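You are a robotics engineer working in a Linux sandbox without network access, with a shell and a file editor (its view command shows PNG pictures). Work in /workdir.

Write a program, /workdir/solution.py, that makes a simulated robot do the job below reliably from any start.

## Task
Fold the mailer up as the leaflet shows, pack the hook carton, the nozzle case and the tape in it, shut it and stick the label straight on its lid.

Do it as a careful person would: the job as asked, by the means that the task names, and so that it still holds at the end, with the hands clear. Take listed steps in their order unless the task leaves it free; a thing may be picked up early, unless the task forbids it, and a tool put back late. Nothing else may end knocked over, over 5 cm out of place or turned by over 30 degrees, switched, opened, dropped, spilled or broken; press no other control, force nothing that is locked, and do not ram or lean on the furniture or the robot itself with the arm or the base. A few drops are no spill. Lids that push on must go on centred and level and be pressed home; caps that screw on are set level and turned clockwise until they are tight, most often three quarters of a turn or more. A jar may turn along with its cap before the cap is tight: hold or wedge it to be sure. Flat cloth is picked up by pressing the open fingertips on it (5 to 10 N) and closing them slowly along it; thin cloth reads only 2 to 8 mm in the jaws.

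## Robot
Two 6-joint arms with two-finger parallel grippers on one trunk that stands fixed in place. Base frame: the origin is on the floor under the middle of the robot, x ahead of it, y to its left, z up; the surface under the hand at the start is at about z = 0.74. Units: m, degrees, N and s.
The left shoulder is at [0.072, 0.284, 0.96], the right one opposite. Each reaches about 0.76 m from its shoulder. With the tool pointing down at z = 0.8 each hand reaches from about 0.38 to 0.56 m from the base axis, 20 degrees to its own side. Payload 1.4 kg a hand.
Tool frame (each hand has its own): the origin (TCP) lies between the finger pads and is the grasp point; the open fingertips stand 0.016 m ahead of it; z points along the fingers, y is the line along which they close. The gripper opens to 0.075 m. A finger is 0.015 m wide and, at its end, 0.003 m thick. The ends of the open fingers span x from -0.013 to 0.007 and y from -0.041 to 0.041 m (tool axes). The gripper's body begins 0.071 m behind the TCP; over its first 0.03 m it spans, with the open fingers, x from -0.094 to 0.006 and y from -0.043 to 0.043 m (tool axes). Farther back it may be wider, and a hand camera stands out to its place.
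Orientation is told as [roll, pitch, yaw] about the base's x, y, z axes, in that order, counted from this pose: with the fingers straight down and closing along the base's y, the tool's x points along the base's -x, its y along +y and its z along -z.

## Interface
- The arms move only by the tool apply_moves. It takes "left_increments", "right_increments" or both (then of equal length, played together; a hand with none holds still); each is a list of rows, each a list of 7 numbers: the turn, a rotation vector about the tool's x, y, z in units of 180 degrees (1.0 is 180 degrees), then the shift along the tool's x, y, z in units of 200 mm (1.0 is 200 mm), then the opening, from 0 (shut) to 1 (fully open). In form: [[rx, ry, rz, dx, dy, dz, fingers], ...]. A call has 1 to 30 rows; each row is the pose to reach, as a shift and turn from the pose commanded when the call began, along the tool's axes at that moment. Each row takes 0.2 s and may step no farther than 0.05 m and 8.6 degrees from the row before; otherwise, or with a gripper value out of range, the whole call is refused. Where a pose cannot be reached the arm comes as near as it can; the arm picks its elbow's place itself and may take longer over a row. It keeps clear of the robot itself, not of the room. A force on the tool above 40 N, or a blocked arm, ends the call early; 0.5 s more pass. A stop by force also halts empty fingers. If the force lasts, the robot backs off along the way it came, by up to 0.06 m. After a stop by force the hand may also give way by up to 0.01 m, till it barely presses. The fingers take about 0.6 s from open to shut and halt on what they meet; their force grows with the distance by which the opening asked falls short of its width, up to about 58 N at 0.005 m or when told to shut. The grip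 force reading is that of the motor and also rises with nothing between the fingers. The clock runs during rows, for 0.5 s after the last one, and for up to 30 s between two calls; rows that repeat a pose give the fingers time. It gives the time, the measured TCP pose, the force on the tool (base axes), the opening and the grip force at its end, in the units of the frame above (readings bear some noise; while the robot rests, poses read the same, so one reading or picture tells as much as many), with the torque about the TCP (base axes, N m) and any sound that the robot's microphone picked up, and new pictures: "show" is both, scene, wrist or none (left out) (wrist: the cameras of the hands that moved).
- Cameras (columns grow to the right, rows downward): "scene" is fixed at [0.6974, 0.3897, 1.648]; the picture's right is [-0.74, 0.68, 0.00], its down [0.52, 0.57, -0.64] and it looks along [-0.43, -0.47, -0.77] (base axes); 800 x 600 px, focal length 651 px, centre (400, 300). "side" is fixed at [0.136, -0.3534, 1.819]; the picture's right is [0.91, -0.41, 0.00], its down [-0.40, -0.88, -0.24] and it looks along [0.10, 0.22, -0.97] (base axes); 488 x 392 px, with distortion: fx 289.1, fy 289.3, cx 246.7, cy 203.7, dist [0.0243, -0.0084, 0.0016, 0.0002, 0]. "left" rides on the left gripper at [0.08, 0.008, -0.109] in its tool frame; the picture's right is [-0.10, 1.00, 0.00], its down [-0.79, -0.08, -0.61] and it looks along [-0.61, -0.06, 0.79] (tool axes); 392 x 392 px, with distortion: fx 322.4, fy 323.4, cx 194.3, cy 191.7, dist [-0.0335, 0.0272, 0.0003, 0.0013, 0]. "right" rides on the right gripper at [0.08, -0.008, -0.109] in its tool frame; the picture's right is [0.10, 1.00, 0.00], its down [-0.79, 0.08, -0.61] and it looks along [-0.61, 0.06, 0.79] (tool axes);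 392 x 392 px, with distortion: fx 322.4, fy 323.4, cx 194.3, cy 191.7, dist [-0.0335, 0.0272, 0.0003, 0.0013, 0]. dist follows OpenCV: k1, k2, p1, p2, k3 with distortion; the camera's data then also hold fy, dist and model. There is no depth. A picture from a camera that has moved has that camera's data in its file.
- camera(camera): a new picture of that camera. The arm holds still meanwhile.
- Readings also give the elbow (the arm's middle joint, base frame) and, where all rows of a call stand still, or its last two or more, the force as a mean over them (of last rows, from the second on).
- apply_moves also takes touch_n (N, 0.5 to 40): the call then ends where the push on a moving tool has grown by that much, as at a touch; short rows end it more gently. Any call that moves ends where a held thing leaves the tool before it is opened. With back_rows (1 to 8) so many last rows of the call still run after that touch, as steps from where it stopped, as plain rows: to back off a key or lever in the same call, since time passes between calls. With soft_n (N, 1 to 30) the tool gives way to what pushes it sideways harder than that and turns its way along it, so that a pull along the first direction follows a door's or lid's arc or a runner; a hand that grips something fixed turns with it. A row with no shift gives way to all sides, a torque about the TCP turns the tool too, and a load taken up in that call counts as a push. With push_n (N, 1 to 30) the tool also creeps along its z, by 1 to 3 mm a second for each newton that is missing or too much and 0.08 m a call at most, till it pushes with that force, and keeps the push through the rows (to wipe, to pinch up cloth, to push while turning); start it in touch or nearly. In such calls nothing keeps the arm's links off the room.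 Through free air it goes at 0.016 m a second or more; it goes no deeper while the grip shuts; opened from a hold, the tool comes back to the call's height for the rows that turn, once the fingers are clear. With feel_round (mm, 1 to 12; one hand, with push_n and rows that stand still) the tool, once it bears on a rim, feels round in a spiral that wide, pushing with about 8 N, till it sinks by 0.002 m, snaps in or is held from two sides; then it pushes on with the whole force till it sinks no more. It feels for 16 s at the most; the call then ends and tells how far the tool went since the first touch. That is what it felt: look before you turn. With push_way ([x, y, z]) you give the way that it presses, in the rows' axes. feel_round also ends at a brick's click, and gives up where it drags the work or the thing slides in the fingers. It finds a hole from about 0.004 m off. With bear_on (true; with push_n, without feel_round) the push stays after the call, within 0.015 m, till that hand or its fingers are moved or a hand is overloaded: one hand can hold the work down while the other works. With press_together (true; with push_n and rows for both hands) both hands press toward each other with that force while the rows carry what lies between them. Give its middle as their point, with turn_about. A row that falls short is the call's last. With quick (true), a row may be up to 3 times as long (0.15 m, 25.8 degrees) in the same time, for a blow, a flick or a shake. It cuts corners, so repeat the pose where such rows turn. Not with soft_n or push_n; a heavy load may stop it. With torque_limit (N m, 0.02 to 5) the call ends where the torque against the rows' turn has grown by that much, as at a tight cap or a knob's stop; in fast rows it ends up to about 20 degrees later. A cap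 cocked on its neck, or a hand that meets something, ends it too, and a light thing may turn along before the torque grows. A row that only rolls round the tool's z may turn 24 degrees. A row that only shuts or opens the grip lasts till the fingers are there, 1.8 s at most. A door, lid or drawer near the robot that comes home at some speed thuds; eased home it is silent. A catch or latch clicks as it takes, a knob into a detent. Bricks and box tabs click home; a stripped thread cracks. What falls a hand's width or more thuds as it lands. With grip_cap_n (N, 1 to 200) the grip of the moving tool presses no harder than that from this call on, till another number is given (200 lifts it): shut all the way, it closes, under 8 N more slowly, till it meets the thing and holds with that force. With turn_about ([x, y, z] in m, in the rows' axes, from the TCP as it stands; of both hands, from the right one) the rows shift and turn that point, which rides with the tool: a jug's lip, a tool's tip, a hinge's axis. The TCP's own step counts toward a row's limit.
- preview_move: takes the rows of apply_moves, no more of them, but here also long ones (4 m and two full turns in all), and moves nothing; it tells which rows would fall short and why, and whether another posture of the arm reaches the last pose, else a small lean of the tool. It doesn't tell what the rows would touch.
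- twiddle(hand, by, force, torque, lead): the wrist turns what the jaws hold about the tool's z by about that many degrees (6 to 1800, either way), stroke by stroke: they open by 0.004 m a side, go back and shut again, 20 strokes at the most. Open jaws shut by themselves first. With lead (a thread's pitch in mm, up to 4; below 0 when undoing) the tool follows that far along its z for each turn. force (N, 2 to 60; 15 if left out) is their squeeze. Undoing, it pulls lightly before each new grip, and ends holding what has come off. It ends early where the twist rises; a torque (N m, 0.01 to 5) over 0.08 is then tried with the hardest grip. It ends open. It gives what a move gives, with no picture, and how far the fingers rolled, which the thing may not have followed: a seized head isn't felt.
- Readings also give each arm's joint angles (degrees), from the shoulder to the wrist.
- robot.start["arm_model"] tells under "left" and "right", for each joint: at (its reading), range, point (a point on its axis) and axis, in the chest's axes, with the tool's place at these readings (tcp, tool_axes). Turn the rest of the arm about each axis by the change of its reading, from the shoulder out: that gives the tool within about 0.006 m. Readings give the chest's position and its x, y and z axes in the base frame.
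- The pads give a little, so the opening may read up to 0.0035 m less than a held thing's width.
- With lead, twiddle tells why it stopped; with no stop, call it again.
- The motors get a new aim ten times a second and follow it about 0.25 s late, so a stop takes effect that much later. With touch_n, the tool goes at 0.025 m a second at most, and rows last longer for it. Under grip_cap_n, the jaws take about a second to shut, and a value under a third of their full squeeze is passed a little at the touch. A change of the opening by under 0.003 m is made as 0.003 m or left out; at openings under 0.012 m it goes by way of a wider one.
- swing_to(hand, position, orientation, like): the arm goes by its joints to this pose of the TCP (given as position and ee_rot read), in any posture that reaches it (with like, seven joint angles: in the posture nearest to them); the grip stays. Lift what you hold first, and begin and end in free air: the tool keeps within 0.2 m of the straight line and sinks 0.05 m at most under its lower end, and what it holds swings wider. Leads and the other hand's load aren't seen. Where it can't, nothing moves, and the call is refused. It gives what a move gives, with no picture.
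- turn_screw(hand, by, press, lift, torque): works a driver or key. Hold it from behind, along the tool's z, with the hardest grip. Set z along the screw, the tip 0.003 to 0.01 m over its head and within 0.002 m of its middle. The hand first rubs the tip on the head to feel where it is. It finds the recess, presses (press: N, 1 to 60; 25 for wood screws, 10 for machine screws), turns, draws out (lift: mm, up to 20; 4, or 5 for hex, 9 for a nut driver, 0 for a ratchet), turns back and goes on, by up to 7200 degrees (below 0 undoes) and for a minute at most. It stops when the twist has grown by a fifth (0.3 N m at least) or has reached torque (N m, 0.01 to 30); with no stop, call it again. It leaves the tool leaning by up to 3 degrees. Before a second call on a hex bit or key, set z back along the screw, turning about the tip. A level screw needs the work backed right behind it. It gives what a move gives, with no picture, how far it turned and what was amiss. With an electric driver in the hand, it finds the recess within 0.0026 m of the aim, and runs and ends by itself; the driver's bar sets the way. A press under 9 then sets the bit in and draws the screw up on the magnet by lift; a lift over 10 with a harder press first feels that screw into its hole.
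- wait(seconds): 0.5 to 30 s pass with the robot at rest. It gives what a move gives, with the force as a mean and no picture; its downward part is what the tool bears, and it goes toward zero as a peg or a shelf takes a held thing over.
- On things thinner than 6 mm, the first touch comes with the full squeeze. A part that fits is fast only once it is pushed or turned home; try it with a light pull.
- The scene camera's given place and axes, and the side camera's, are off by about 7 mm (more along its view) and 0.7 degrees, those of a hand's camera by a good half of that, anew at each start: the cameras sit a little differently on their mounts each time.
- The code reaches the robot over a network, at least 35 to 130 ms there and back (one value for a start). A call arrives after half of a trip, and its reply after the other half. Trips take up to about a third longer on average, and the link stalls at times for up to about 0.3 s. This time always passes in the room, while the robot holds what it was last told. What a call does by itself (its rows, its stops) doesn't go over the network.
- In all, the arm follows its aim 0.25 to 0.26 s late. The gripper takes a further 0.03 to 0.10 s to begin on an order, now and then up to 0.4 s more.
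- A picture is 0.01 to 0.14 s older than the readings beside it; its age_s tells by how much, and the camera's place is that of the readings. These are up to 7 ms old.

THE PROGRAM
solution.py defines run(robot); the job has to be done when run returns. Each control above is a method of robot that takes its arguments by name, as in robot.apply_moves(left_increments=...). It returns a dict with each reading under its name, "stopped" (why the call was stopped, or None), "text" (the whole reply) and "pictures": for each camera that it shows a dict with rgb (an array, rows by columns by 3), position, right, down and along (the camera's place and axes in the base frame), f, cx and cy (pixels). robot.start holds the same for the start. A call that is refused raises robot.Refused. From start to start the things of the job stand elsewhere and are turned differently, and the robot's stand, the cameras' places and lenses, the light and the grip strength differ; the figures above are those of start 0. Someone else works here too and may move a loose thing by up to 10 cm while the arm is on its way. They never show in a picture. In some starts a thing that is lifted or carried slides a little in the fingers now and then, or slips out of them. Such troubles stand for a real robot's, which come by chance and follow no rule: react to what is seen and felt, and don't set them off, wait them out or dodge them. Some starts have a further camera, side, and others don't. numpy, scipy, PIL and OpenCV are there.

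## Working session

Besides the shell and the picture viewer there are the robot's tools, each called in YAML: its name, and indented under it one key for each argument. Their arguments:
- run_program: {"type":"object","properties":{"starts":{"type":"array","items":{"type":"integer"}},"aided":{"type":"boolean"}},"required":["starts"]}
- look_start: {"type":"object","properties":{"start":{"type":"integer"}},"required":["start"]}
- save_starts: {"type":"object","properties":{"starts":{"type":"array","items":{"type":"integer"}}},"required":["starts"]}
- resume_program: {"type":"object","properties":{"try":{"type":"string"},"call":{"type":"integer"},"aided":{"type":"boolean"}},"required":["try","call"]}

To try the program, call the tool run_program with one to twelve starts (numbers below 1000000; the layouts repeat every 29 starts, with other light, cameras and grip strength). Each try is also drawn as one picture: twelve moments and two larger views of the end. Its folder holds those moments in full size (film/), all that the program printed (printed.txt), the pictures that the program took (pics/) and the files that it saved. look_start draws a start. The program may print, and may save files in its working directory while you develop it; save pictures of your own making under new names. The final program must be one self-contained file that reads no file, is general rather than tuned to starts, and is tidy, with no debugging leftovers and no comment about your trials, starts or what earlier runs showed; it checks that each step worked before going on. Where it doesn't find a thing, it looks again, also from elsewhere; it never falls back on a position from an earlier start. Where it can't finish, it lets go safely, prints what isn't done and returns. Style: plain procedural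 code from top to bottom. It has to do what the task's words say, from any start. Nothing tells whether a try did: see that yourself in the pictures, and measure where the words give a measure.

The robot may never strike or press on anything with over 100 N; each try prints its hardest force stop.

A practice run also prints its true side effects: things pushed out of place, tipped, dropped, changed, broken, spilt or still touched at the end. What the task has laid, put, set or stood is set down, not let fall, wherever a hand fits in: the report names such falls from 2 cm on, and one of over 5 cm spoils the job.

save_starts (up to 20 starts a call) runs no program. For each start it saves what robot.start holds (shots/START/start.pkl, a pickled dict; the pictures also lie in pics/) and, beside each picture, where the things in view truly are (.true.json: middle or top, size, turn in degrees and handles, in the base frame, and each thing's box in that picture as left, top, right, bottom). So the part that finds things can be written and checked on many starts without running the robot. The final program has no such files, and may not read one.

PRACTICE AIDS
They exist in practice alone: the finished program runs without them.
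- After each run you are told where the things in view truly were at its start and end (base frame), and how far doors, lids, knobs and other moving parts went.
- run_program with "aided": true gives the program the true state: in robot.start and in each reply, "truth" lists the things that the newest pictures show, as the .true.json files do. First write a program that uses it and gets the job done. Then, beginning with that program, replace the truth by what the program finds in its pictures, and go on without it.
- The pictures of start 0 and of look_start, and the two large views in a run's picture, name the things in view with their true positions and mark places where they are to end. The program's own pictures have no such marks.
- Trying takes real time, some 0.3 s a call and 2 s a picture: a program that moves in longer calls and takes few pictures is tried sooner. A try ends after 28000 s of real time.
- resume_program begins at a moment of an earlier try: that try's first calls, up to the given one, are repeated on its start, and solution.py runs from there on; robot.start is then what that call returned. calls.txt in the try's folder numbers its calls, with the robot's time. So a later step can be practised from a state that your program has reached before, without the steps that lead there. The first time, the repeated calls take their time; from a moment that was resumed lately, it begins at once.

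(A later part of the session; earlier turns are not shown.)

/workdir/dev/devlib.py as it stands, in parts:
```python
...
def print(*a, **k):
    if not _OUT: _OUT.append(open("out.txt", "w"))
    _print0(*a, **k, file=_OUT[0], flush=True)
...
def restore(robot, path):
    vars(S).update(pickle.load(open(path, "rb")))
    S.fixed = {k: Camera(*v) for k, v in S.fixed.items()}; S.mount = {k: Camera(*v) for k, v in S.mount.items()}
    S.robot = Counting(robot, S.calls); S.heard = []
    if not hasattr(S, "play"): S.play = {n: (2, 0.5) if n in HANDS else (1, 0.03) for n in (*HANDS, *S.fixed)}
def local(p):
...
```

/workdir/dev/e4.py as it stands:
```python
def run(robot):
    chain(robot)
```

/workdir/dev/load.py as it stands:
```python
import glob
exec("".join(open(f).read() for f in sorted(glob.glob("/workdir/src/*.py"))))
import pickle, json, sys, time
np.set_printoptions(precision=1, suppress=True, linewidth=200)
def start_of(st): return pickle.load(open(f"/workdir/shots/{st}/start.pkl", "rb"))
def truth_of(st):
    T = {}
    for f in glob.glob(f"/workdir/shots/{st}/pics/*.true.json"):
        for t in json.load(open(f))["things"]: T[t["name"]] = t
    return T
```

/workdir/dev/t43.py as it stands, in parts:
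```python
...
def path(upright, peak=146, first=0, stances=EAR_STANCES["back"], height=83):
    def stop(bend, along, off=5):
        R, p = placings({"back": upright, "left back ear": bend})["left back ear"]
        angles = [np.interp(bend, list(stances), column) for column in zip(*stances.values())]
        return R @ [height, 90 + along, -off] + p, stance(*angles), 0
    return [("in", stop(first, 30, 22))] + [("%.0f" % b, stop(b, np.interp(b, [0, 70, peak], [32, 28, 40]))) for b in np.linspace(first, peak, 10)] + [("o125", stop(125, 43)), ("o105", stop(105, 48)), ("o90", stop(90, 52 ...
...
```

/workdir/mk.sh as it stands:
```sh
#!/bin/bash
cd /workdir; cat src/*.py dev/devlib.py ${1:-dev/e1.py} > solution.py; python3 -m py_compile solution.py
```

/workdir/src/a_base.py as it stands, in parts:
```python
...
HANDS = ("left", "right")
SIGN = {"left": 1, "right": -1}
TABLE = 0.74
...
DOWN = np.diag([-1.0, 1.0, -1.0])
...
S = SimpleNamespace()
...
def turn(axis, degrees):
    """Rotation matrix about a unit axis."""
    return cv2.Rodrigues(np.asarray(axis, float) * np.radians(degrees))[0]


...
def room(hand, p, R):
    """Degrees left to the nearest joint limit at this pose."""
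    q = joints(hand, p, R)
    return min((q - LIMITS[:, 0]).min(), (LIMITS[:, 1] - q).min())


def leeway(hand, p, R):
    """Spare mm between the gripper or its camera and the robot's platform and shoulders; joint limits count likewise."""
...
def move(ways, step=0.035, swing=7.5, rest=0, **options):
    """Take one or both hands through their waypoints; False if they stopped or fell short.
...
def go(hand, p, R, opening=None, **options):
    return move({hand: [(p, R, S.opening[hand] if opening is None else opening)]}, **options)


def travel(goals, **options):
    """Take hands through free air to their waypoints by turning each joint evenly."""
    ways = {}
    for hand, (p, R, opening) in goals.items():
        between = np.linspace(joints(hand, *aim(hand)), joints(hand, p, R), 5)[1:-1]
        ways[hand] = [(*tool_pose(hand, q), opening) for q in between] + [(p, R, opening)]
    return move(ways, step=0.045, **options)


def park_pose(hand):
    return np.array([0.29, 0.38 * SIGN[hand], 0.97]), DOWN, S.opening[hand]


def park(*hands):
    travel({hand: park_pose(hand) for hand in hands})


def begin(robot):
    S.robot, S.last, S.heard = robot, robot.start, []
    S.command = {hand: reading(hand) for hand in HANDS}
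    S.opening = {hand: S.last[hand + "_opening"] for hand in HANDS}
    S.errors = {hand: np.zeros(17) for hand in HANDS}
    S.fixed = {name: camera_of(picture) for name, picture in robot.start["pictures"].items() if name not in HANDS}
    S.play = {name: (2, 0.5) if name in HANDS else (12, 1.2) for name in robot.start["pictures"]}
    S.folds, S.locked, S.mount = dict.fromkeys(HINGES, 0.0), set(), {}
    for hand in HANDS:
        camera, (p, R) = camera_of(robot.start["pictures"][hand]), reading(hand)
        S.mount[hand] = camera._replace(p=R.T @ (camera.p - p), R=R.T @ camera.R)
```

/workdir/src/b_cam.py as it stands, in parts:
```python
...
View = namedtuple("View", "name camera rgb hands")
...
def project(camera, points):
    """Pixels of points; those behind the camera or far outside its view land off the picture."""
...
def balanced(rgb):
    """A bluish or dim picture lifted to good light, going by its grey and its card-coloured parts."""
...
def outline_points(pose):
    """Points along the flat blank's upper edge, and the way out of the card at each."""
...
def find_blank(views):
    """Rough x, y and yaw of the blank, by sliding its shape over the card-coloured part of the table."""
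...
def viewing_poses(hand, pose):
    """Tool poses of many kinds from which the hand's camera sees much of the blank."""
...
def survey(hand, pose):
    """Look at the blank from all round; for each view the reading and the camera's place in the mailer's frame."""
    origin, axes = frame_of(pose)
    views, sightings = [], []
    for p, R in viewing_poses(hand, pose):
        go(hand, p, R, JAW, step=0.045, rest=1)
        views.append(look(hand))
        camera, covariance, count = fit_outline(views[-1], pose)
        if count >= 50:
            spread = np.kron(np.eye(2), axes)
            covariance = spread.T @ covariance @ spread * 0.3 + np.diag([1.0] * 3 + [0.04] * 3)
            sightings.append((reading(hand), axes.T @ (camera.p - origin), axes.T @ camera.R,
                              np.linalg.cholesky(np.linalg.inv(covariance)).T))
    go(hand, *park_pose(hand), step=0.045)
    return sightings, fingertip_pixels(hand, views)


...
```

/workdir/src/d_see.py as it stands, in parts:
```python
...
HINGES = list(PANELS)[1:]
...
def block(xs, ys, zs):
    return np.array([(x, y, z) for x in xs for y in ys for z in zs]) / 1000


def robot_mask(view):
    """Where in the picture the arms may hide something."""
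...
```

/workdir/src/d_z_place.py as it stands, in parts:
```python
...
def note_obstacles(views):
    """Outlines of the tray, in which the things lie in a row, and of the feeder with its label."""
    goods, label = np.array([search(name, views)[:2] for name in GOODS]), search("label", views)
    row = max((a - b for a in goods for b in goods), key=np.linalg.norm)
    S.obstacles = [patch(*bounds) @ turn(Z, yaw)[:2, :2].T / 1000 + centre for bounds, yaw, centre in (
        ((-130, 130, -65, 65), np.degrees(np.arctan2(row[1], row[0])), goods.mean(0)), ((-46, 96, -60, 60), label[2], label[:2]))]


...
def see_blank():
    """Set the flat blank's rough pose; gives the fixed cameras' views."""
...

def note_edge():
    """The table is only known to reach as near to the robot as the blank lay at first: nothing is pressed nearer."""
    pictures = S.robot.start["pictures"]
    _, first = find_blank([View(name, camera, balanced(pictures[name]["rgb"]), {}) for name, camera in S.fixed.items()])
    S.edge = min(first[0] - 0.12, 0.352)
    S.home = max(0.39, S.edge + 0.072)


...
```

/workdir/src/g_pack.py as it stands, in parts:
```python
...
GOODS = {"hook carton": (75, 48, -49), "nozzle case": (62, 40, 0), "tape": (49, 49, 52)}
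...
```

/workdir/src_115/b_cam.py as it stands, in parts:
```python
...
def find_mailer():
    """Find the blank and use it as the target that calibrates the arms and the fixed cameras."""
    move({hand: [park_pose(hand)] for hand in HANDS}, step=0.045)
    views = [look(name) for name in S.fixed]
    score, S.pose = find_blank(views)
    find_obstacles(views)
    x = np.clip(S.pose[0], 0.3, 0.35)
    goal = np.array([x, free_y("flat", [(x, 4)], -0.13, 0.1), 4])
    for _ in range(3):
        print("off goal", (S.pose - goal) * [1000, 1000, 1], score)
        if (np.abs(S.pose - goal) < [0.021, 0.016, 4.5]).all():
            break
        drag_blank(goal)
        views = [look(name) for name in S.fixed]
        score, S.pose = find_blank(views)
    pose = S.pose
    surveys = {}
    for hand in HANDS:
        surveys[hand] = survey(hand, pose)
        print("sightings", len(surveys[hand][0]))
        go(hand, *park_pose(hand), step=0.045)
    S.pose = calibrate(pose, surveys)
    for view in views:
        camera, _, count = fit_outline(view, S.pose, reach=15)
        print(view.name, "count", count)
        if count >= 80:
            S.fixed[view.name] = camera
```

View /workdir/v/a.png

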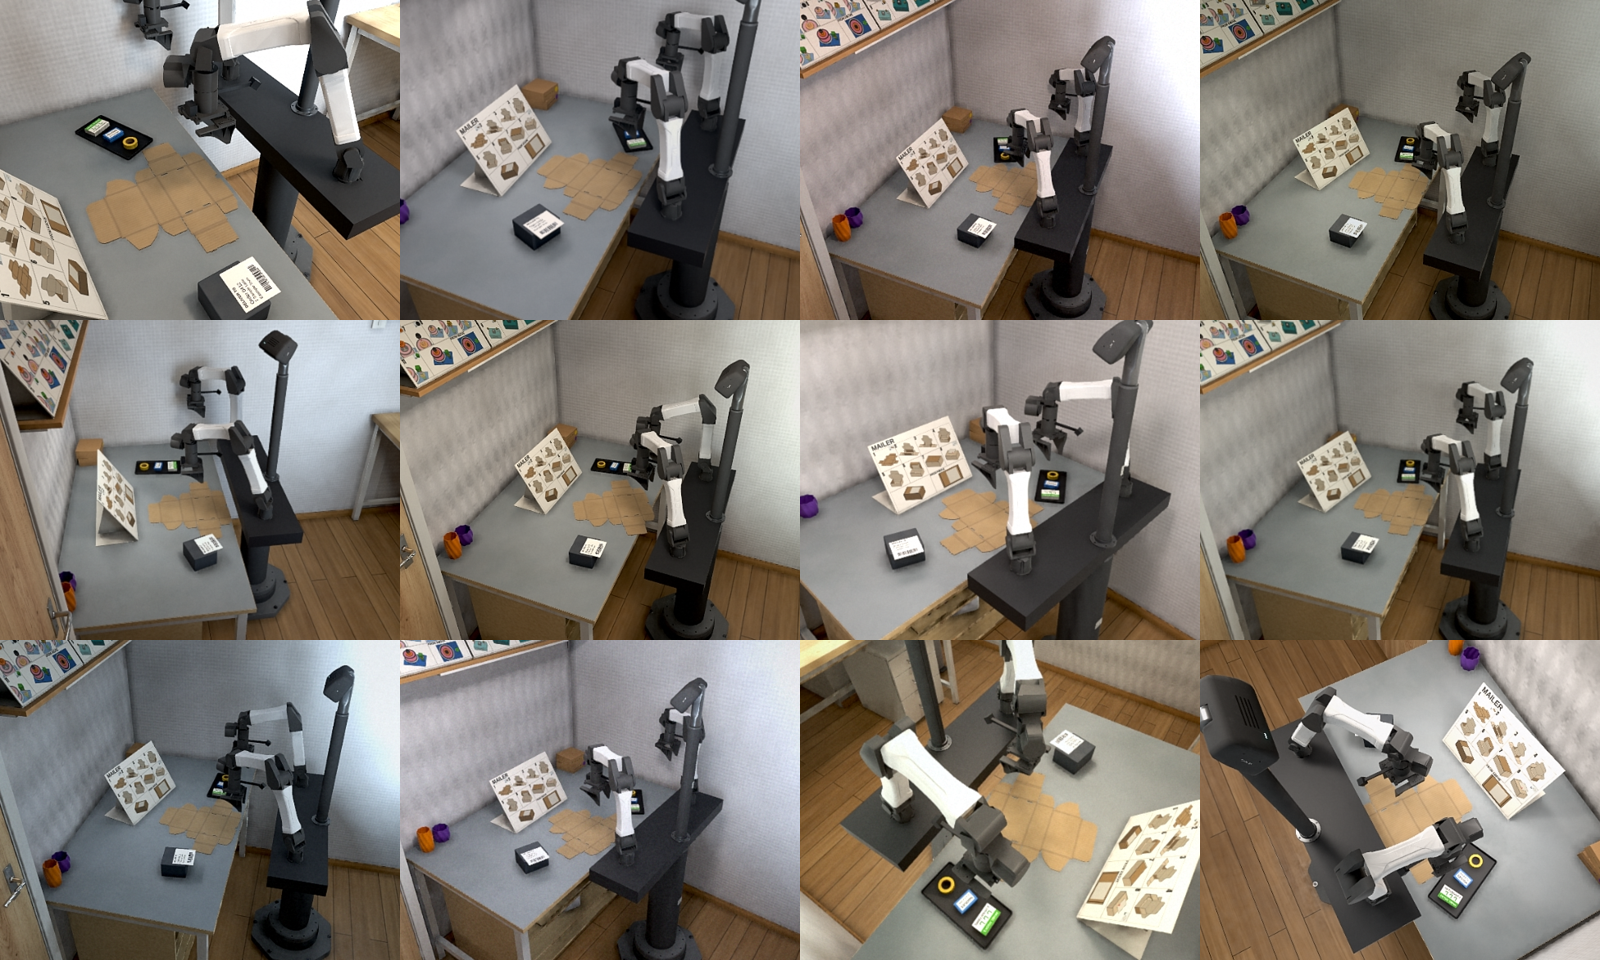

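```bash
cd /workdir && cat > /tmp/p.py <<'EOF'
import sys; sys.path.insert(0,'dev'); from sub import sub
sub('a_base.py', '''    """Take hands through free air to their waypoints by turning each joint evenly."""
    ways = {}
''', '''    """Take hands through free air to their waypoints by turning each joint evenly."""
    unpark(*goals)
    ways = {}
''')
sub('a_base.py', '''def park_pose(hand):
    return np.array([0.29, 0.38 * SIGN[hand], 0.97]), DOWN, S.opening[hand]


def park(*hands):
    travel({hand: park_pose(hand) for hand in hands})
''', '''def park_pose(hand, aside=0):
    """Where a hand waits, with its arm turned outward by so many degrees."""
    s = SIGN[hand]
    spin = turn(Z, s * aside)
    return [0.06, 0.3 * s, 0.97] + spin @ [0.23, 0.08 * s, 0], spin @ DOWN, S.opening[hand]


def park(*hands):
    """Lift hands well over the table, and then turn their arms out of the fixed cameras' view."""
    busy = set(hands) - S.parked
    if busy:
        travel({hand: park_pose(hand) for hand in busy})
    hiding = {hand for hand in busy if S.aside[hand]}
    if hiding:
        travel({hand: park_pose(hand, S.aside[hand]) for hand in hiding})
        S.parked |= hiding


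def unpark(*hands):
    needed = S.parked & set(hands)
    if needed:
        S.parked -= needed
        travel({hand: park_pose(hand) for hand in needed})
''')
sub('a_base.py', '''    S.folds, S.locked, S.mount = dict.fromkeys(HINGES, 0.0), set(), {}
''', '''    S.folds, S.locked, S.parked, S.mount = dict.fromkeys(HINGES, 0.0), set(), set(), {}
''')
sub('b_cam.py', '''    views, sightings = [], []
    for p, R in viewing_poses(hand, pose):
''', '''    views, sightings = [], []
    unpark(hand)
    for p, R in viewing_poses(hand, pose):
''')
sub('b_cam.py', '''    go(hand, *park_pose(hand), step=0.045)
    return sightings''', '''    go(hand, *park_pose(hand), step=0.045)
    park(hand)
    return sightings''')
sub('d_z_place.py', '''def note_edge():
    """The table is only known to reach as near to the robot as the blank lay at first: nothing is pressed nearer."""
    pictures = S.robot.start["pictures"]
    _, first = find_blank([View(name, camera, balanced(pictures[name]["rgb"]), {}) for name, camera in S.fixed.items()])
''', '''def first_views(hands):
    return [View(name, camera, balanced(S.robot.start["pictures"][name]["rgb"]), hands) for name, camera in S.fixed.items()]


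def least_hiding(hand, most):
    """How far outward a waiting arm is best turned to leave the fixed cameras a clear view of the work."""
    def hidden(aside):
        return aside / 1000 + sum(
            cv2.remap(np.float32(robot_mask(view)), np.float32(project(view.camera, table[None])), None, cv2.INTER_NEAREST).mean()
            for view in first_views({hand: park_pose(hand, aside)}))

    table = block(range(260, 661, 40), range(-300, 261, 40), [1000 * TABLE])
    return min(range(0, most + 1, 15), key=hidden)


def note_edge():
    """The table is only known to reach as near to the robot as the blank lay at first: nothing is pressed nearer."""
    _, first = find_blank(first_views({}))
''')
sub('d_z_place.py', '''    move({hand: [park_pose(hand)] for hand in HANDS}, step=0.045)
    note_obstacles(see_blank())''', '''    S.aside = {"left": least_hiding("left", 120), "right": least_hiding("right", 45)}
    move({hand: [park_pose(hand)] for hand in HANDS}, step=0.045)
    park(*HANDS)
    note_obstacles(see_blank())''')
EOF
python3 /tmp/p.py; cat > dev/t62.py <<'EOF'
exec(open('dev/load.py').read())
class R0: pass
res=[]
for d in sorted(glob.glob('shots/*'), key=lambda d:int(d.split('/')[1])):
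    st=d.split('/')[1]
    r=R0(); r.start=start_of(st); begin(r)
    m=truth_of(st).get('mailer')
    if not m: continue
    pose=np.r_[m['centre'][:2],(m['yaw']+180)%180-90]
    pts=outline_points(pose)[0]
    A={"left": least_hiding("left", 120), "right": least_hiding("right", 45)}
    def hid(A):
        return [cv2.remap(np.float32(robot_mask(v)),np.float32(project(v.camera,pts)[None]),None,cv2.INTER_NEAREST,borderValue=1).mean() for v in first_views({h:park_pose(h,A[h]) for h in HANDS})]
    h0,h1=hid({'left':0,'right':0}),hid(A)
    res.append((A['left'],A['right'],h0[0],h1[0],min(h0),min(h1)))
    if max(h1)>0.25: print(st,A,[np.round(c.p,2).tolist() for c in S.fixed.values()],np.round(h0,2).tolist(),np.round(h1,2).tolist())
res=np.array(res); np.set_printoptions(precision=2); print(res.mean(0), np.unique(res[:,0],return_counts=True), np.unique(res[:,1],return_counts=True))
print([ (a, round(room('left',*park_pose('left',a)[:2])), round(leeway('left',*park_pose('left',a)[:2]))) for a in (0,60,90,105,120)])
EOF
time python3 dev/t62.py
```

```text
20 {'left': 15, 'right': 0} [[-0.14, 0.51, 1.47], [0.66, 0.62, 1.47]] [0.5799999833106995, 0.0] [0.5799999833106995, 0.0]
1000 {'left': 0, 'right': 0} [[-0.96, 1.27, 2.07], [0.72, 0.72, 1.52]] [0.44999998807907104, 0.0] [0.44999998807907104, 0.0]
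1003 {'left': 120, 'right': 0} [[-0.39, 0.83, 1.62], [-0.15, 1.39, 1.83]] [0.4699999988079071, 0.25999999046325684] [0.3499999940395355, 0.0]
1006 {'left': 15, 'right': 45} [[0.57, 0.57, 1.57], [-0.04, -0.46, 1.63]] [0.029999999329447746, 0.4399999976158142] [0.0, 0.2800000011920929]
1040 {'left': 105, 'right': 0} [[0.56, 0.65, 1.62], [-0.38, 1.28, 1.77]] [0.1899999976158142, 0.5] [0.0, 0.3700000047683716]
1048 {'left': 60, 'right': 0} [[0.16, 0.85, 1.4], [0.62, 1.5, 1.75]] [0.44999998807907104, 0.47999998927116394] [0.3400000035762787, 0.0]
1061 {'left': 120, 'right': 0} [[0.05, 0.93, 1.83], [-0.61, 1.08, 1.83]] [0.6399999856948853, 0.47999998927116394] [0.0, 0.3400000035762787]
[60.11  4.93  0.37  0.02  0.17  0.  ] (array([  0.,  15.,  30.,  45.,  60.,  75.,  90., 105., 120.]), array([12, 17,  5, 15, 25, 24, 14, 15,  7])) (array([ 0., 15., 30., 45.]), array([113,   8,   3,  10]))
[(0, 15, 47), (60, 15, 47), (90, 15, 47), (105, 15, 47), (120, 12, 35)]
real	0m18.170s
user	0m18.221s
sys	0m0.132s
```

```bash
cd /workdir && cat > dev/t63.py <<'EOF'
exec(open('dev/load.py').read())
class R0: pass
res=[]
def least(hand, most, table):
    def hidden(aside):
        return aside / 1000 + sum(
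            cv2.remap(np.float32(robot_mask(view)), np.float32(project(view.camera, table[None])), None, cv2.INTER_NEAREST).mean()
            for view in first_views({hand: park_pose(hand, aside)}))
    return min(range(0, most + 1, 15), key=hidden)
for d in sorted(glob.glob('shots/*'), key=lambda d:int(d.split('/')[1])):
    st=d.split('/')[1]
    r=R0(); r.start=start_of(st); begin(r)
    T=truth_of(st); m=T.get('mailer')
    if not m or 'label' not in T: continue
    pose=np.r_[m['centre'][:2],(m['yaw']+180)%180-90]
    sets=[outline_points(pose)[0], np.array(T['label']['centre'])+block((-40,0,40),(-40,0,40),[0]), np.array([T[n]['centre'] for n in GOODS if n in T]).reshape(-1,3)]
    if not len(sets[2]): continue
    row=[]
    for table in (None, block(range(260, 661, 40), range(-300, 261, 40), [740]), block(range(260, 621, 40), range(-420, 421, 40), [760]), block(range(280, 601, 40), range(-300, 381, 40), [760])):
        A={'left':0,'right':0} if table is None else {"left": least("left", 120, table), "right": least("right", 45, table)}
        V=first_views({h:park_pose(h,A[h]) for h in HANDS}); M=[np.float32(robot_mask(v)) for v in V]
        H=[[cv2.remap(k,np.float32(project(v.camera,pts)[None]),None,cv2.INTER_NEAREST,borderValue=0).mean() for v,k in zip(V,M)] for pts in sets]
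        row.append([A['left']]+[h[0] for h in H]+[min(h) for h in H]+[H[0][0]>0.25])
    res.append(row)
np.set_printoptions(precision=3); print(np.array(res,float).mean(0))
EOF
time python3 dev/t63.py
```

```text
[[ 0.     0.371  0.184  0.284  0.172  0.033  0.075  0.582]
 [60.112  0.025  0.009  0.015  0.001  0.     0.     0.03 ]
 [62.463  0.025  0.004  0.015  0.001  0.     0.     0.037]
 [60.56   0.027  0.004  0.015  0.001  0.     0.     0.037]]
real	0m47.458s
user	0m47.364s
sys	0m0.292s
```

```bash
cd /workdir && python3 - <<'EOF'
import sys; sys.path.insert(0,'dev')
s=open('dev/devlib.py').read()
s=s.replace('''    if not hasattr(S, "play")''','''    if not hasattr(S, "aside"): S.aside, S.parked = dict.fromkeys(HANDS, 0), set()
    if not hasattr(S, "play")''')
open('dev/devlib.py','w').write(s)
EOF
./mk.sh dev/e4.py
```

```text
(no output)
```

run_program:
  starts: [177,178,180,181,184]
  aided: true

```text
start 177: the program ran to its end; ended at 973 s after 681 calls; force stops 0; side effects: none; picture: runs/154_start177/film.png
truly, at the start (base frame, m): mailer middle [0.383, 0.001, 0.741], turned -93.0 degrees; hook carton middle [0.496, -0.47, 0.752], turned -171.0 degrees; mailer inside top [0.387, 0.001, 0.743], turned -93.0 degrees; nozzle case middle [0.489, -0.391, 0.752], turned 179.0 degrees; tape middle [0.483, -0.311, 0.752], turned 5.0 degrees; label middle [0.387, 0.372, 0.815], turned -120.0 degrees; label feeder middle [0.419, 0.353, 0.777], turned -120.0 degrees; mailer left inner wall middle [0.392, 0.198, 0.741], turned to 0.0 degrees (shut 90.0, open 0.0); mailer left wall top middle [0.39, 0.162, 0.741], turned to 0.0 degrees (shut 90.0, open 0.0); mailer left front ear middle [0.303, 0.118, 0.741], turned to -0.0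 degrees (shut 90.0, open 0.0); order tray middle [0.489, -0.391, 0.746], turned -175.0 degrees; mailer left outer wall middle [0.388, 0.127, 0.741], turned to -0.0 degrees (shut 90.0, open 0.0); mailer right inner wall middle [0.374, -0.196, 0.741], turned to 0.0 degrees (shut 90.0, open 0.0); mailer left back ear middle [0.473, 0.11, 0.741], turned to 0.0 degrees (shut 90.0, open 0.0)
truly, at the end (base frame, m): label middle [0.42, -0.081, 0.806], turned -105.0 degrees; mailer right wall top middle [0.399, -0.154, 0.806], turned to 90.5 degrees (shut 90.0, open 0.0); order tray middle [0.489, -0.391, 0.746], turned -175.0 degrees; mailer right outer wall middle [0.399, -0.157, 0.774], turned to 89.6 degrees (shut 90.0, open 0.0); mailer right lid wing middle [0.403, -0.147, 0.78], turned to 89.1 degrees (shut 90.0, open 0.0); mailer right inner wall middle [0.4, -0.15, 0.774], turned to 88.9 degrees (shut 90.0, open 0.0); mailer lid middle [0.423, -0.067, 0.804], turned to 91.5 degrees (shut 90.0, open 0.0); mailer front wall middle [0.37, -0.053, 0.774], turned to 89.3 degrees (shut 90.0, open 0.0); mailer back wall middle [0.474, -0.08, 0.774], turned to 91.1 degrees (shut 90.0, open 0.0)
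truly, parts that move: mailer left inner wall turns from 90 (shut) to 0 (open) degrees: 0 at the start, 0 to 111.1 on the way, 98.2 at the end; mailer left wall top turns from 90 (shut) to 0 (open) degrees: 0 at the start, 0 to 99 on the way, 81.1 at the end; mailer left front ear turns from 90 (shut) to 0 (open) degrees: -0 at the start, -0 to 140.7 on the way, 89.5 at the end; mailer left outer wall turns from 90 (shut) to 0 (open) degrees: -0 at the start, -0 to 92.7 on the way, 89.6 at the end; mailer right inner wall turns from 90 (shut) to 0 (open) degrees: 0 at the start, -0.1 to 110.4 on the way, 88.9 at the end; mailer left back ear turns from 90 (shut) to 0 (open) degrees: 0 at the start, -1.1 to 132.4 on the way, 89.5 at the end; mailer right wall top turns from 90 (shut) to 0 (open) degrees: 0 at the start, 0 to 99 on the way, 90.5 at the end; mailer right outer wall turns from 90 (shut) to 0 (open) degrees: -0 at the start, -0 to 91.6 on the way, 89.6 at the end
1 196; 2 312; 3 398; 4 478; 5 586; 6 637; 7 681;

start 178: the program ran to its end; ended at 868 s after 655 calls; force stops 0; side effects: none; picture: runs/154_start178/film.png
truly, at the start (base frame, m): mailer middle [0.266, -0.078, 0.741], turned -96.0 degrees; hook carton middle [0.383, -0.309, 0.752], turned -15.0 degrees; mailer inside top [0.27, -0.079, 0.743], turned -96.0 degrees; nozzle case middle [0.358, -0.384, 0.752], turned -25.0 degrees; tape middle [0.332, -0.46, 0.752], turned 161.0 degrees; label middle [0.286, 0.363, 0.815], turned -79.0 degrees; mailer left outer wall middle [0.279, 0.047, 0.741], turned to -0.0 degrees (shut 90.0, open 0.0); mailer left back ear middle [0.362, 0.027, 0.741], turned to 0.0 degrees (shut 90.0, open 0.0); mailer left wall top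 middle [0.282, 0.083, 0.741], turned to 0.0 degrees (shut 90.0, open 0.0); mailer left front ear middle [0.193, 0.043, 0.741], turned to -0.0 degrees (shut 90.0, open 0.0); mailer back wall middle [0.352, -0.087, 0.741], turned to -0.0 degrees (shut 90.0, open 0.0); mailer front wall middle [0.18, -0.07, 0.741], turned to 0.0 degrees (shut 90.0, open 0.0); mailer left inner wall middle [0.286, 0.118, 0.741], turned to 0.0 degrees (shut 90.0, open 0.0); mailer left lid wing middle [0.447, 0.011, 0.741], turned to 0.0 degrees (shut 90.0, open 0.0); mailer lid middle [0.437, -0.095, 0.741], turned to -0.0 degrees (shut 90.0, open 0.0); mailer right outer wall middle [0.254, -0.204, 0.741], turned to -0.0 degrees (shut 90.0, open 0.0)
truly, at the end (base frame, m): label middle [0.421, -0.043, 0.806], turned -107.0 degrees; order tray middle [0.358, -0.384, 0.746], turned -19.0 degrees; mailer right wall top middle [0.399, -0.113, 0.807], turned to 81.9 degrees (shut 90.0, open 0.0); mailer right outer wall middle [0.398, -0.116, 0.774], turned to 89.6 degrees (shut 90.0, open 0.0); mailer right inner wall middle [0.4, -0.11, 0.776], turned to 97.4 degrees (shut 90.0, open 0.0); label feeder middle [0.323, 0.37, 0.777], turned -80.0 degrees; mailer lid middle [0.426, -0.027, 0.804], turned to 91.4 degrees (shut 90.0, open 0.0); mailer front wall middle [0.374, -0.011, 0.774], turned to 89.3 degrees (shut 90.0, open 0.0)
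truly, parts that move: mailer left outer wall turns from 90 (shut) to 0 (open) degrees: -0 at the start, -0 to 93 on the way, 89.6 at the end; mailer left back ear turns from 90 (shut) to 0 (open) degrees: 0 at the start, -1.1 to 137.8 on the way, 89.5 at the end; mailer left wall top turns from 90 (shut) to 0 (open) degrees: 0 at the start, 0 to 99.2 on the way, 80.5 at the end; mailer left front ear turns from 90 (shut) to 0 (open) degrees: -0 at the start, -0 to 140.6 on the way, 89.5 at the end; mailer back wall turns from 90 (shut) to 0 (open) degrees: -0 at the start, -0.1 to 139.6 on the way, 91.1 at the end; mailer front wall turns from 90 (shut) to 0 (open) degrees: 0 at the start, -0.6 to 113.1 on the way, 89.3 at the end; mailer left inner wall turns from 90 (shut) to 0 (open) degrees: 0 at the start, 0 to 109.2 on the way, 98.8 at the end; mailer left lid wing turns from 90 (shut) to 0 (open) degrees: 0 at the start, 0 to 157.6 on the way, 89.1 at the end
1 191; 2 301; 3 383; 4 452; 5 560; 6 610; 7 655;

start 180: the program ran to its end; ended at 999 s after 754 calls; force stops 0; side effects: none; picture: runs/154_start180/film.png
truly, at the start (base frame, m): mailer middle [0.318, 0.0, 0.741], turned -71.0 degrees; hook carton middle [0.46, -0.349, 0.752], turned -102.0 degrees; mailer inside top [0.321, 0.002, 0.743], turned -71.0 degrees; nozzle case middle [0.383, -0.327, 0.752], turned -112.0 degrees; tape middle [0.306, -0.305, 0.752], turned 74.0 degrees; label middle [0.386, 0.368, 0.815], turned -116.0 degrees; mailer front wall middle [0.236, -0.028, 0.741], turned to 0.0 degrees (shut 90.0, open 0.0); mailer left outer wall middle [0.276, 0.119, 0.741], turned to -0.0 degrees (shut 90.0, open 0.0); mailer left front ear middle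 [0.2, 0.08, 0.741], turned to -0.0 degrees (shut 90.0, open 0.0); order tray middle [0.383, -0.327, 0.746], turned -106.0 degrees; mailer left wall top middle [0.264, 0.153, 0.741], turned to 0.0 degrees (shut 90.0, open 0.0); mailer right inner wall middle [0.383, -0.186, 0.741], turned to 0.0 degrees (shut 90.0, open 0.0); mailer back wall middle [0.399, 0.029, 0.741], turned to -0.0 degrees (shut 90.0, open 0.0); mailer left back ear middle [0.36, 0.136, 0.741], turned to 0.0 degrees (shut 90.0, open 0.0); mailer right front ear middle [0.275, -0.135, 0.741], turned to -0.0 degrees (shut 90.0, open 0.0); mailer right wall top middle [0.371, -0.152, 0.741], turned to 0.0 degrees (shut 90.0, open 0.0)
truly, at the end (base frame, m): label middle [0.43, -0.087, 0.806], turned -107.0 degrees; label feeder middle [0.42, 0.352, 0.777], turned -116.0 degrees; order tray middle [0.383, -0.327, 0.746], turned -106.0 degrees; mailer right wall top middle [0.408, -0.156, 0.807], turned to 82.8 degrees (shut 90.0, open 0.0); mailer right outer wall middle [0.407, -0.159, 0.774], turned to 89.6 degrees (shut 90.0, open 0.0); mailer right inner wall middle [0.409, -0.152, 0.775], turned to 96.5 degrees (shut 90.0, open 0.0); mailer right lid wing middle [0.411, -0.149, 0.78], turned to 89.1 degrees (shut 90.0, open 0.0); mailer lid middle [0.434, -0.07, 0.804], turned to 91.5 degrees (shut 90.0, open 0.0); mailer front wall middle [0.382, -0.054, 0.774], turned to 89.3 degrees (shut 90.0, open 0.0); mailer back wall middle [0.485, -0.085, 0.774], turned to 91.1 degrees (shut 90.0, open 0.0)
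truly, parts that move: mailer front wall turns from 90 (shut) to 0 (open) degrees: 0 at the start, -0.1 to 111.2 on the way, 89.3 at the end; mailer left outer wall turns from 90 (shut) to 0 (open) degrees: -0 at the start, -0 to 90.9 on the way, 89.6 at the end; mailer left front ear turns from 90 (shut) to 0 (open) degrees: -0 at the start, -0 to 139.5 on the way, 89.5 at the end; mailer left wall top turns from 90 (shut) to 0 (open) degrees: 0 at the start, 0 to 99.1 on the way, 80.6 at the end; mailer right inner wall turns from 90 (shut) to 0 (open) degrees: 0 at the start, -0.1 to 101.8 on the way, 96.5 at the end; mailer back wall turns from 90 (shut) to 0 (open) degrees: -0 at the start, -0 to 138.7 on the way, 91.1 at the end; mailer left back ear turns from 90 (shut) to 0 (open) degrees: 0 at the start, -0.1 to 136 on the way, 89.5 at the end; mailer right front ear turns from 90 (shut) to 0 (open) degrees: -0 at the start, -0 to 139 on the way, 89.5 at the end
1 270; 2 386; 3 471; 4 546; 5 655; 6 705; 7 754;

start 181: the program ran to its end; ended at 40 s after 32 calls; force stops 0; side effects: order box left side is still touched; picture: runs/154_start181/film.png
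truly, at the start (base frame, m): mailer middle [0.407, -0.069, 0.741], turned -59.0 degrees; hook carton middle [0.518, -0.391, 0.752], turned 102.0 degrees; mailer inside top [0.411, -0.067, 0.743], turned -59.0 degrees; nozzle case middle [0.597, -0.38, 0.752], turned 92.0 degrees; tape middle [0.676, -0.368, 0.752], turned -82.0 degrees; label middle [0.419, 0.359, 0.815], turned -86.0 degrees; mailer left wall top middle [0.323, 0.069, 0.741], turned to 0.0 degrees (shut 90.0, open 0.0); mailer left inner wall middle [0.304, 0.099, 0.741], turned to 0.0 degrees (shut 90.0, open 0.0); mailer left front ear middle [0.275, -0.016, 0.741], turned to -0.0 degrees (shut 90.0, open 0.0); mailer left outer wall middle [0.342, 0.039, 0.741], turned to -0.0 degrees (shut 90.0, open 0.0); mailer left back ear middle [0.421, 0.073, 0.741], turned to 0.0 degrees (shut 90.0, open 0.0); mailer front wall middle [0.334, -0.114, 0.741], turned to 0.0 degrees (shut 90.0, open 0.0); mailer back wall middle [0.481, -0.024, 0.741], turned to -0.0 degrees (shut 90.0, open 0.0); mailer left lid wing middle [0.498, 0.111, 0.741], turned to 0.0 degrees (shut 90.0, open 0.0); mailer lid middle [0.554, 0.02, 0.741], turned to -0.0 degrees (shut 90.0, open 0.0); mailer right front ear middle [0.394, -0.21, 0.741], turned to -0.0 degrees (shut 90.0, open 0.0)
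truly, at the end (base frame, m): mailer middle [0.39, -0.07, 0.742], turned -70.0 degrees; hook carton middle [0.518, -0.391, 0.752], turned 102.0 degrees; mailer inside top [0.394, -0.069, 0.743], turned -70.0 degrees; nozzle case middle [0.597, -0.38, 0.752], turned 92.0 degrees; tape middle [0.676, -0.368, 0.752], turned -82.0 degrees; label middle [0.419, 0.359, 0.815], turned -86.0 degrees; mailer left outer wall middle [0.347, 0.048, 0.741], turned to -0.0 degrees (shut 90.0, open 0.0); mailer left wall top middle [0.334, 0.082, 0.741], turned to 0.0 degrees (shut 90.0, open 0.0); mailer left back ear middle [0.431, 0.066, 0.742], turned to 0.0 degrees (shut 90.0, open 0.0); mailer left inner wall middle [0.322, 0.115, 0.742], turned to -0.0 degrees (shut 90.0, open 0.0); mailer right front ear middle [0.349, -0.206, 0.742], turned to 0.0 degrees (shut 90.0, open 0.0); mailer front wall middle [0.309, -0.1, 0.742], turned to -0.0 degrees (shut 90.0, open 0.0); mailer left front ear middle [0.271, 0.008, 0.742], turned to 0.0 degrees (shut 90.0, open 0.0); mailer back wall middle [0.471, -0.04, 0.742], turned to 0.0 degrees (shut 90.0, open 0.0); mailer left lid wing middle [0.515, 0.088, 0.742], turned to 0.0 degrees (shut 90.0, open 0.0); mailer right outer wall middle [0.433, -0.188, 0.742], turned to 0.0 degrees (shut 90.0, open 0.0)
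truly, parts that move: mailer left wall top turns from 90 (shut) to 0 (open) degrees: 0 at the start, 0 to 0 on the way, 0 at the end; mailer left inner wall turns from 90 (shut) to 0 (open) degrees: 0 at the start, 0 to 0 on the way, -0 at the end; mailer left front ear turns from 90 (shut) to 0 (open) degrees: -0 at the start, -0 to -0 on the way, 0 at the end; mailer left outer wall turns from 90 (shut) to 0 (open) degrees: -0 at the start, -0 to -0 on the way, -0 at the end; mailer left back ear turns from 90 (shut) to 0 (open) degrees: 0 at the start, 0 to 0 on the way, 0 at the end; mailer front wall turns from 90 (shut) to 0 (open) degrees: 0 at the start, 0 to 0 on the way, -0 at the end; mailer back wall turns from 90 (shut) to 0 (open) degrees: -0 at the start, -0 to -0 on the way, 0 at the end; mailer left lid wing turns from 90 (shut) to 0 (open) degrees: 0 at the start, 0 to 0 on the way, 0 at the end
FAILED there is no table under the hand

start 184: the program ran to its end; ended at 999 s after 689 calls; force stops 0; side effects: none; picture: runs/154_start184/film.png
truly, at the start (base frame, m): mailer middle [0.43, -0.177, 0.741], turned -101.0 degrees; hook carton middle [0.544, -0.429, 0.752], turned 69.0 degrees; mailer inside top [0.433, -0.178, 0.743], turned -101.0 degrees; nozzle case middle [0.616, -0.463, 0.752], turned 59.0 degrees; tape middle [0.688, -0.497, 0.752], turned -115.0 degrees; label middle [0.461, 0.259, 0.815], turned -101.0 degrees; mailer left front ear middle [0.369, -0.049, 0.741], turned to -0.0 degrees (shut 90.0, open 0.0); mailer front wall middle [0.345, -0.16, 0.741], turned to 0.0 degrees (shut 90.0, open 0.0); mailer left outer wall middle [0.455, -0.054, 0.741], turned to -0.0 degrees (shut 90.0,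 open 0.0); mailer left wall top middle [0.462, -0.019, 0.741], turned to 0.0 degrees (shut 90.0, open 0.0); mailer left inner wall middle [0.469, 0.016, 0.741], turned to 0.0 degrees (shut 90.0, open 0.0); mailer right front ear middle [0.324, -0.272, 0.741], turned to -0.0 degrees (shut 90.0, open 0.0); mailer left back ear middle [0.536, -0.082, 0.741], turned to 0.0 degrees (shut 90.0, open 0.0); mailer back wall middle [0.515, -0.194, 0.741], turned to -0.0 degrees (shut 90.0, open 0.0); mailer right outer wall middle [0.405, -0.301, 0.741], turned to -0.0 degrees (shut 90.0, open 0.0); mailer right inner wall middle [0.391, -0.37, 0.741], turned to 0.0 degrees (shut 90.0, open 0.0)
truly, at the end (base frame, m): label middle [0.417, -0.099, 0.806], turned -105.0 degrees; mailer right wall top middle [0.397, -0.169, 0.807], turned to 82.9 degrees (shut 90.0, open 0.0); mailer right outer wall middle [0.396, -0.173, 0.774], turned to 89.6 degrees (shut 90.0, open 0.0); mailer right inner wall middle [0.398, -0.166, 0.775], turned to 96.4 degrees (shut 90.0, open 0.0); mailer right lid wing middle [0.4, -0.162, 0.78], turned to 89.1 degrees (shut 90.0, open 0.0); mailer lid middle [0.421, -0.083, 0.804], turned to 91.4 degrees (shut 90.0, open 0.0); mailer front wall middle [0.368, -0.068, 0.774], turned to 89.3 degrees (shut 90.0, open 0.0); mailer back wall middle [0.472, -0.097, 0.774], turned to 91.1 degrees (shut 90.0, open 0.0); order tray middle [0.616, -0.463, 0.746], turned 65.0 degrees; mailer left wall top middle [0.445, 0.004, 0.807], turned to 81.6 degrees (shut 90.0, open 0.0); mailer left lid wing middle [0.444, -0.003, 0.78], turned to 89.1 degrees (shut 90.0, open 0.0)
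truly, parts that move: mailer left front ear turns from 90 (shut) to 0 (open) degrees: -0 at the start, -0 to 142.9 on the way, 89.5 at the end; mailer front wall turns from 90 (shut) to 0 (open) degrees: 0 at the start, 0 to 113.3 on the way, 89.3 at the end; mailer left outer wall turns from 90 (shut) to 0 (open) degrees: -0 at the start, -0 to 93.7 on the way, 89.6 at the end; mailer left wall top turns from 90 (shut) to 0 (open) degrees: 0 at the start, 0 to 99.1 on the way, 81.6 at the end; mailer left inner wall turns from 90 (shut) to 0 (open) degrees: 0 at the start, 0 to 107 on the way, 97.7 at the end; mailer right front ear turns from 90 (shut) to 0 (open) degrees: -0 at the start, -0 to 141.8 on the way, 89.5 at the end; mailer left back ear turns from 90 (shut) to 0 (open) degrees: 0 at the start, -1.1 to 137.1 on the way, 89.5 at the end; mailer back wall turns from 90 (shut) to 0 (open) degrees: -0 at the start, -0.1 to 139.5 on the way, 91.1 at the end
1 230; 2 341; 3 424; 4 493; 5 601; 6 649; 7 689;
```

```bash
cd /workdir; ls runs | tail -12; cat runs/154_start181/out.txt; grep -n -A12 "astride" runs/154_start177/out.txt | cut -c1-200 | head -50; grep -n "label\|shut\|^off" runs/154_start178/out.txt | cut -c1-200
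```

```text
152_start179
152_start180
152_start181
152_start182
152_start183
152_start184
152_start185
154_start177
154_start178
154_start180
154_start181
154_start184
blank 2.93 [400. -70.  32.]
search hook carton 0.84
search nozzle case 0.79
search tape 0.86
search label 0.87
FAILED there is no table under the hand
49:astride r tip [ -7.8 -75.7  59.1] lag [2.2 1.3 1.1] rot [ 0.3 -0.3 -0.3] F [-0.4  1.1  3.3] op 67.0 
50-squeezed r tip [ -3.8 -84.   25.7] lag [4.2 6.  1.7] rot [ 2.  -0.4 -0.2] F [-1.  -2.4  4.4] op 18.1 
51-squeezed r tip [  1.  -89.6  23.8] lag [1.  0.4 5.8] rot [-0.3 -0.4  0.7] F [-13.9  -2.8  27. ] op 8.4 
52-SOUND heard: click, click
53-lean r tip [  2.  -89.2  17.5] lag [38.1 14.4 23. ] rot [ 3.4 -9.1 -0.4] F [ 2.6  0.6 14.3] op 8.6 
54-lock_sides:9 c369 t516 (403 -97 1) moved 2 1 1 err [-0.9 -1.8 -0.3] tilt 0.8 sh 0.88 LFE=86 LO=39
55:astride l tip [-9.1 74.6 58.8] lag [ 0.9 -2.4  0.8] rot [-0.4 -0.1  0.4] F [ 2.6 -2.6  0.9] op 69.7 
56-squeezed l tip [-6.8 83.3 27.7] lag [ 1.2 -6.7  3.7] rot [-1.7 -0.1  0.1] F [-0.5  2.7  4. ] op 19.1 
57-squeezed l tip [-2.  89.1 25.7] lag [-2.  -0.9  7.7] rot [-0.2  0.3 -0.3] F [-6.9  2.5 14.5] op 8.4 
58-SOUND heard: click, click
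59-lock_sides:15 c397 t560 (395 -13 -1) moved 5 -3 -1 err [-0.2 -0.6 -0.1] tilt 0.3 sh 0.98 
60-CK 3 call 398 t 564.0 wall 1081
61-search hook carton 0.81
62-close look 0.84 [-2. -3.  0.]
63-  spot error [-3.2 -3.8] 2
64-gripped 32 False r tip [  94.5 -466.    11.4] lag [ 0.4 -0.2  0.4] rot [-0.1  0.2  0.1] F [ 0.  -0.3  0.8] op 47.0 
65-down r tip [ 6.8 48.7 17.7] lag [ 0.2 -0.3 -0.3] rot [-0.3  0.1  0. ] F [ 0.1 -0.2  0.7] op 47.0 
66-seen_inside:2 c420 t594 (395 -13 -1) moved 0 0 -0 err [-0.1 -0.2 -0.2] tilt 0.3 sh 0.98 
67-packed hook carton 0.77 [13.2 48.2]
5:search label 0.88
14:search label 0.88
127:search label 0.88
128:label 0.52 share 0.57 level 74.2 [-0.2 -1.  -0.9] 65 45
132:shut ([0.29, 0.363, 0.829], -79.0, 0, [0.814, 0.843])
133:off ([0.288, 0.354, 0.865], -76.0, 55, [0.815, 0.916])
134:label error [1.5 9.5 0.6] share 1.00 [ 1.5 -0.9  0.2  0.1  0.  -0.7]
135:    TRUE label [ 3.5 -9.5 13. ] yaw 0 tilt 8 z [68. 90.] lid 91.4
136:label error [2.1 5.5 0.5] share 1.00 [ 1.8 -2.5  0.1  0.   0.1 -0.8]
137:    TRUE label [  3.8 -13.8  13. ] yaw 1 tilt 9 z [68. 91.] lid 91.3
138:label error [0.7 0.8 0.1] share 1.00 [ 1.4 -3.8  0.2  0.1  0.  -0.7]
139:    TRUE label [  2.8 -17.1  14. ] yaw 0 tilt 10 z [68. 92.] lid 91.3
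141:pinned TRUE label [  1.8 -17.4  13. ] yaw -2 tilt 14 z [66. 92.] lid 91.4
142:free TRUE label [  1.3 -15.9   7. ] yaw -1 tilt 9 z [66. 79.] lid 91.4
143:label:8 c653 t864 (420 -24 -16) moved 2 -4 -0 err [-0.2 -0.8 -0.1] tilt 0.1 sh 0.97 
144:label error [1.4 5.5 0.6] share 0.97 [-1.6  0.1  3.8  0.1 -0.1  0. ]
145:    TRUE label [  1.6 -16.9   0. ] yaw -0 tilt 3 z [64. 68.] lid 91.4
```

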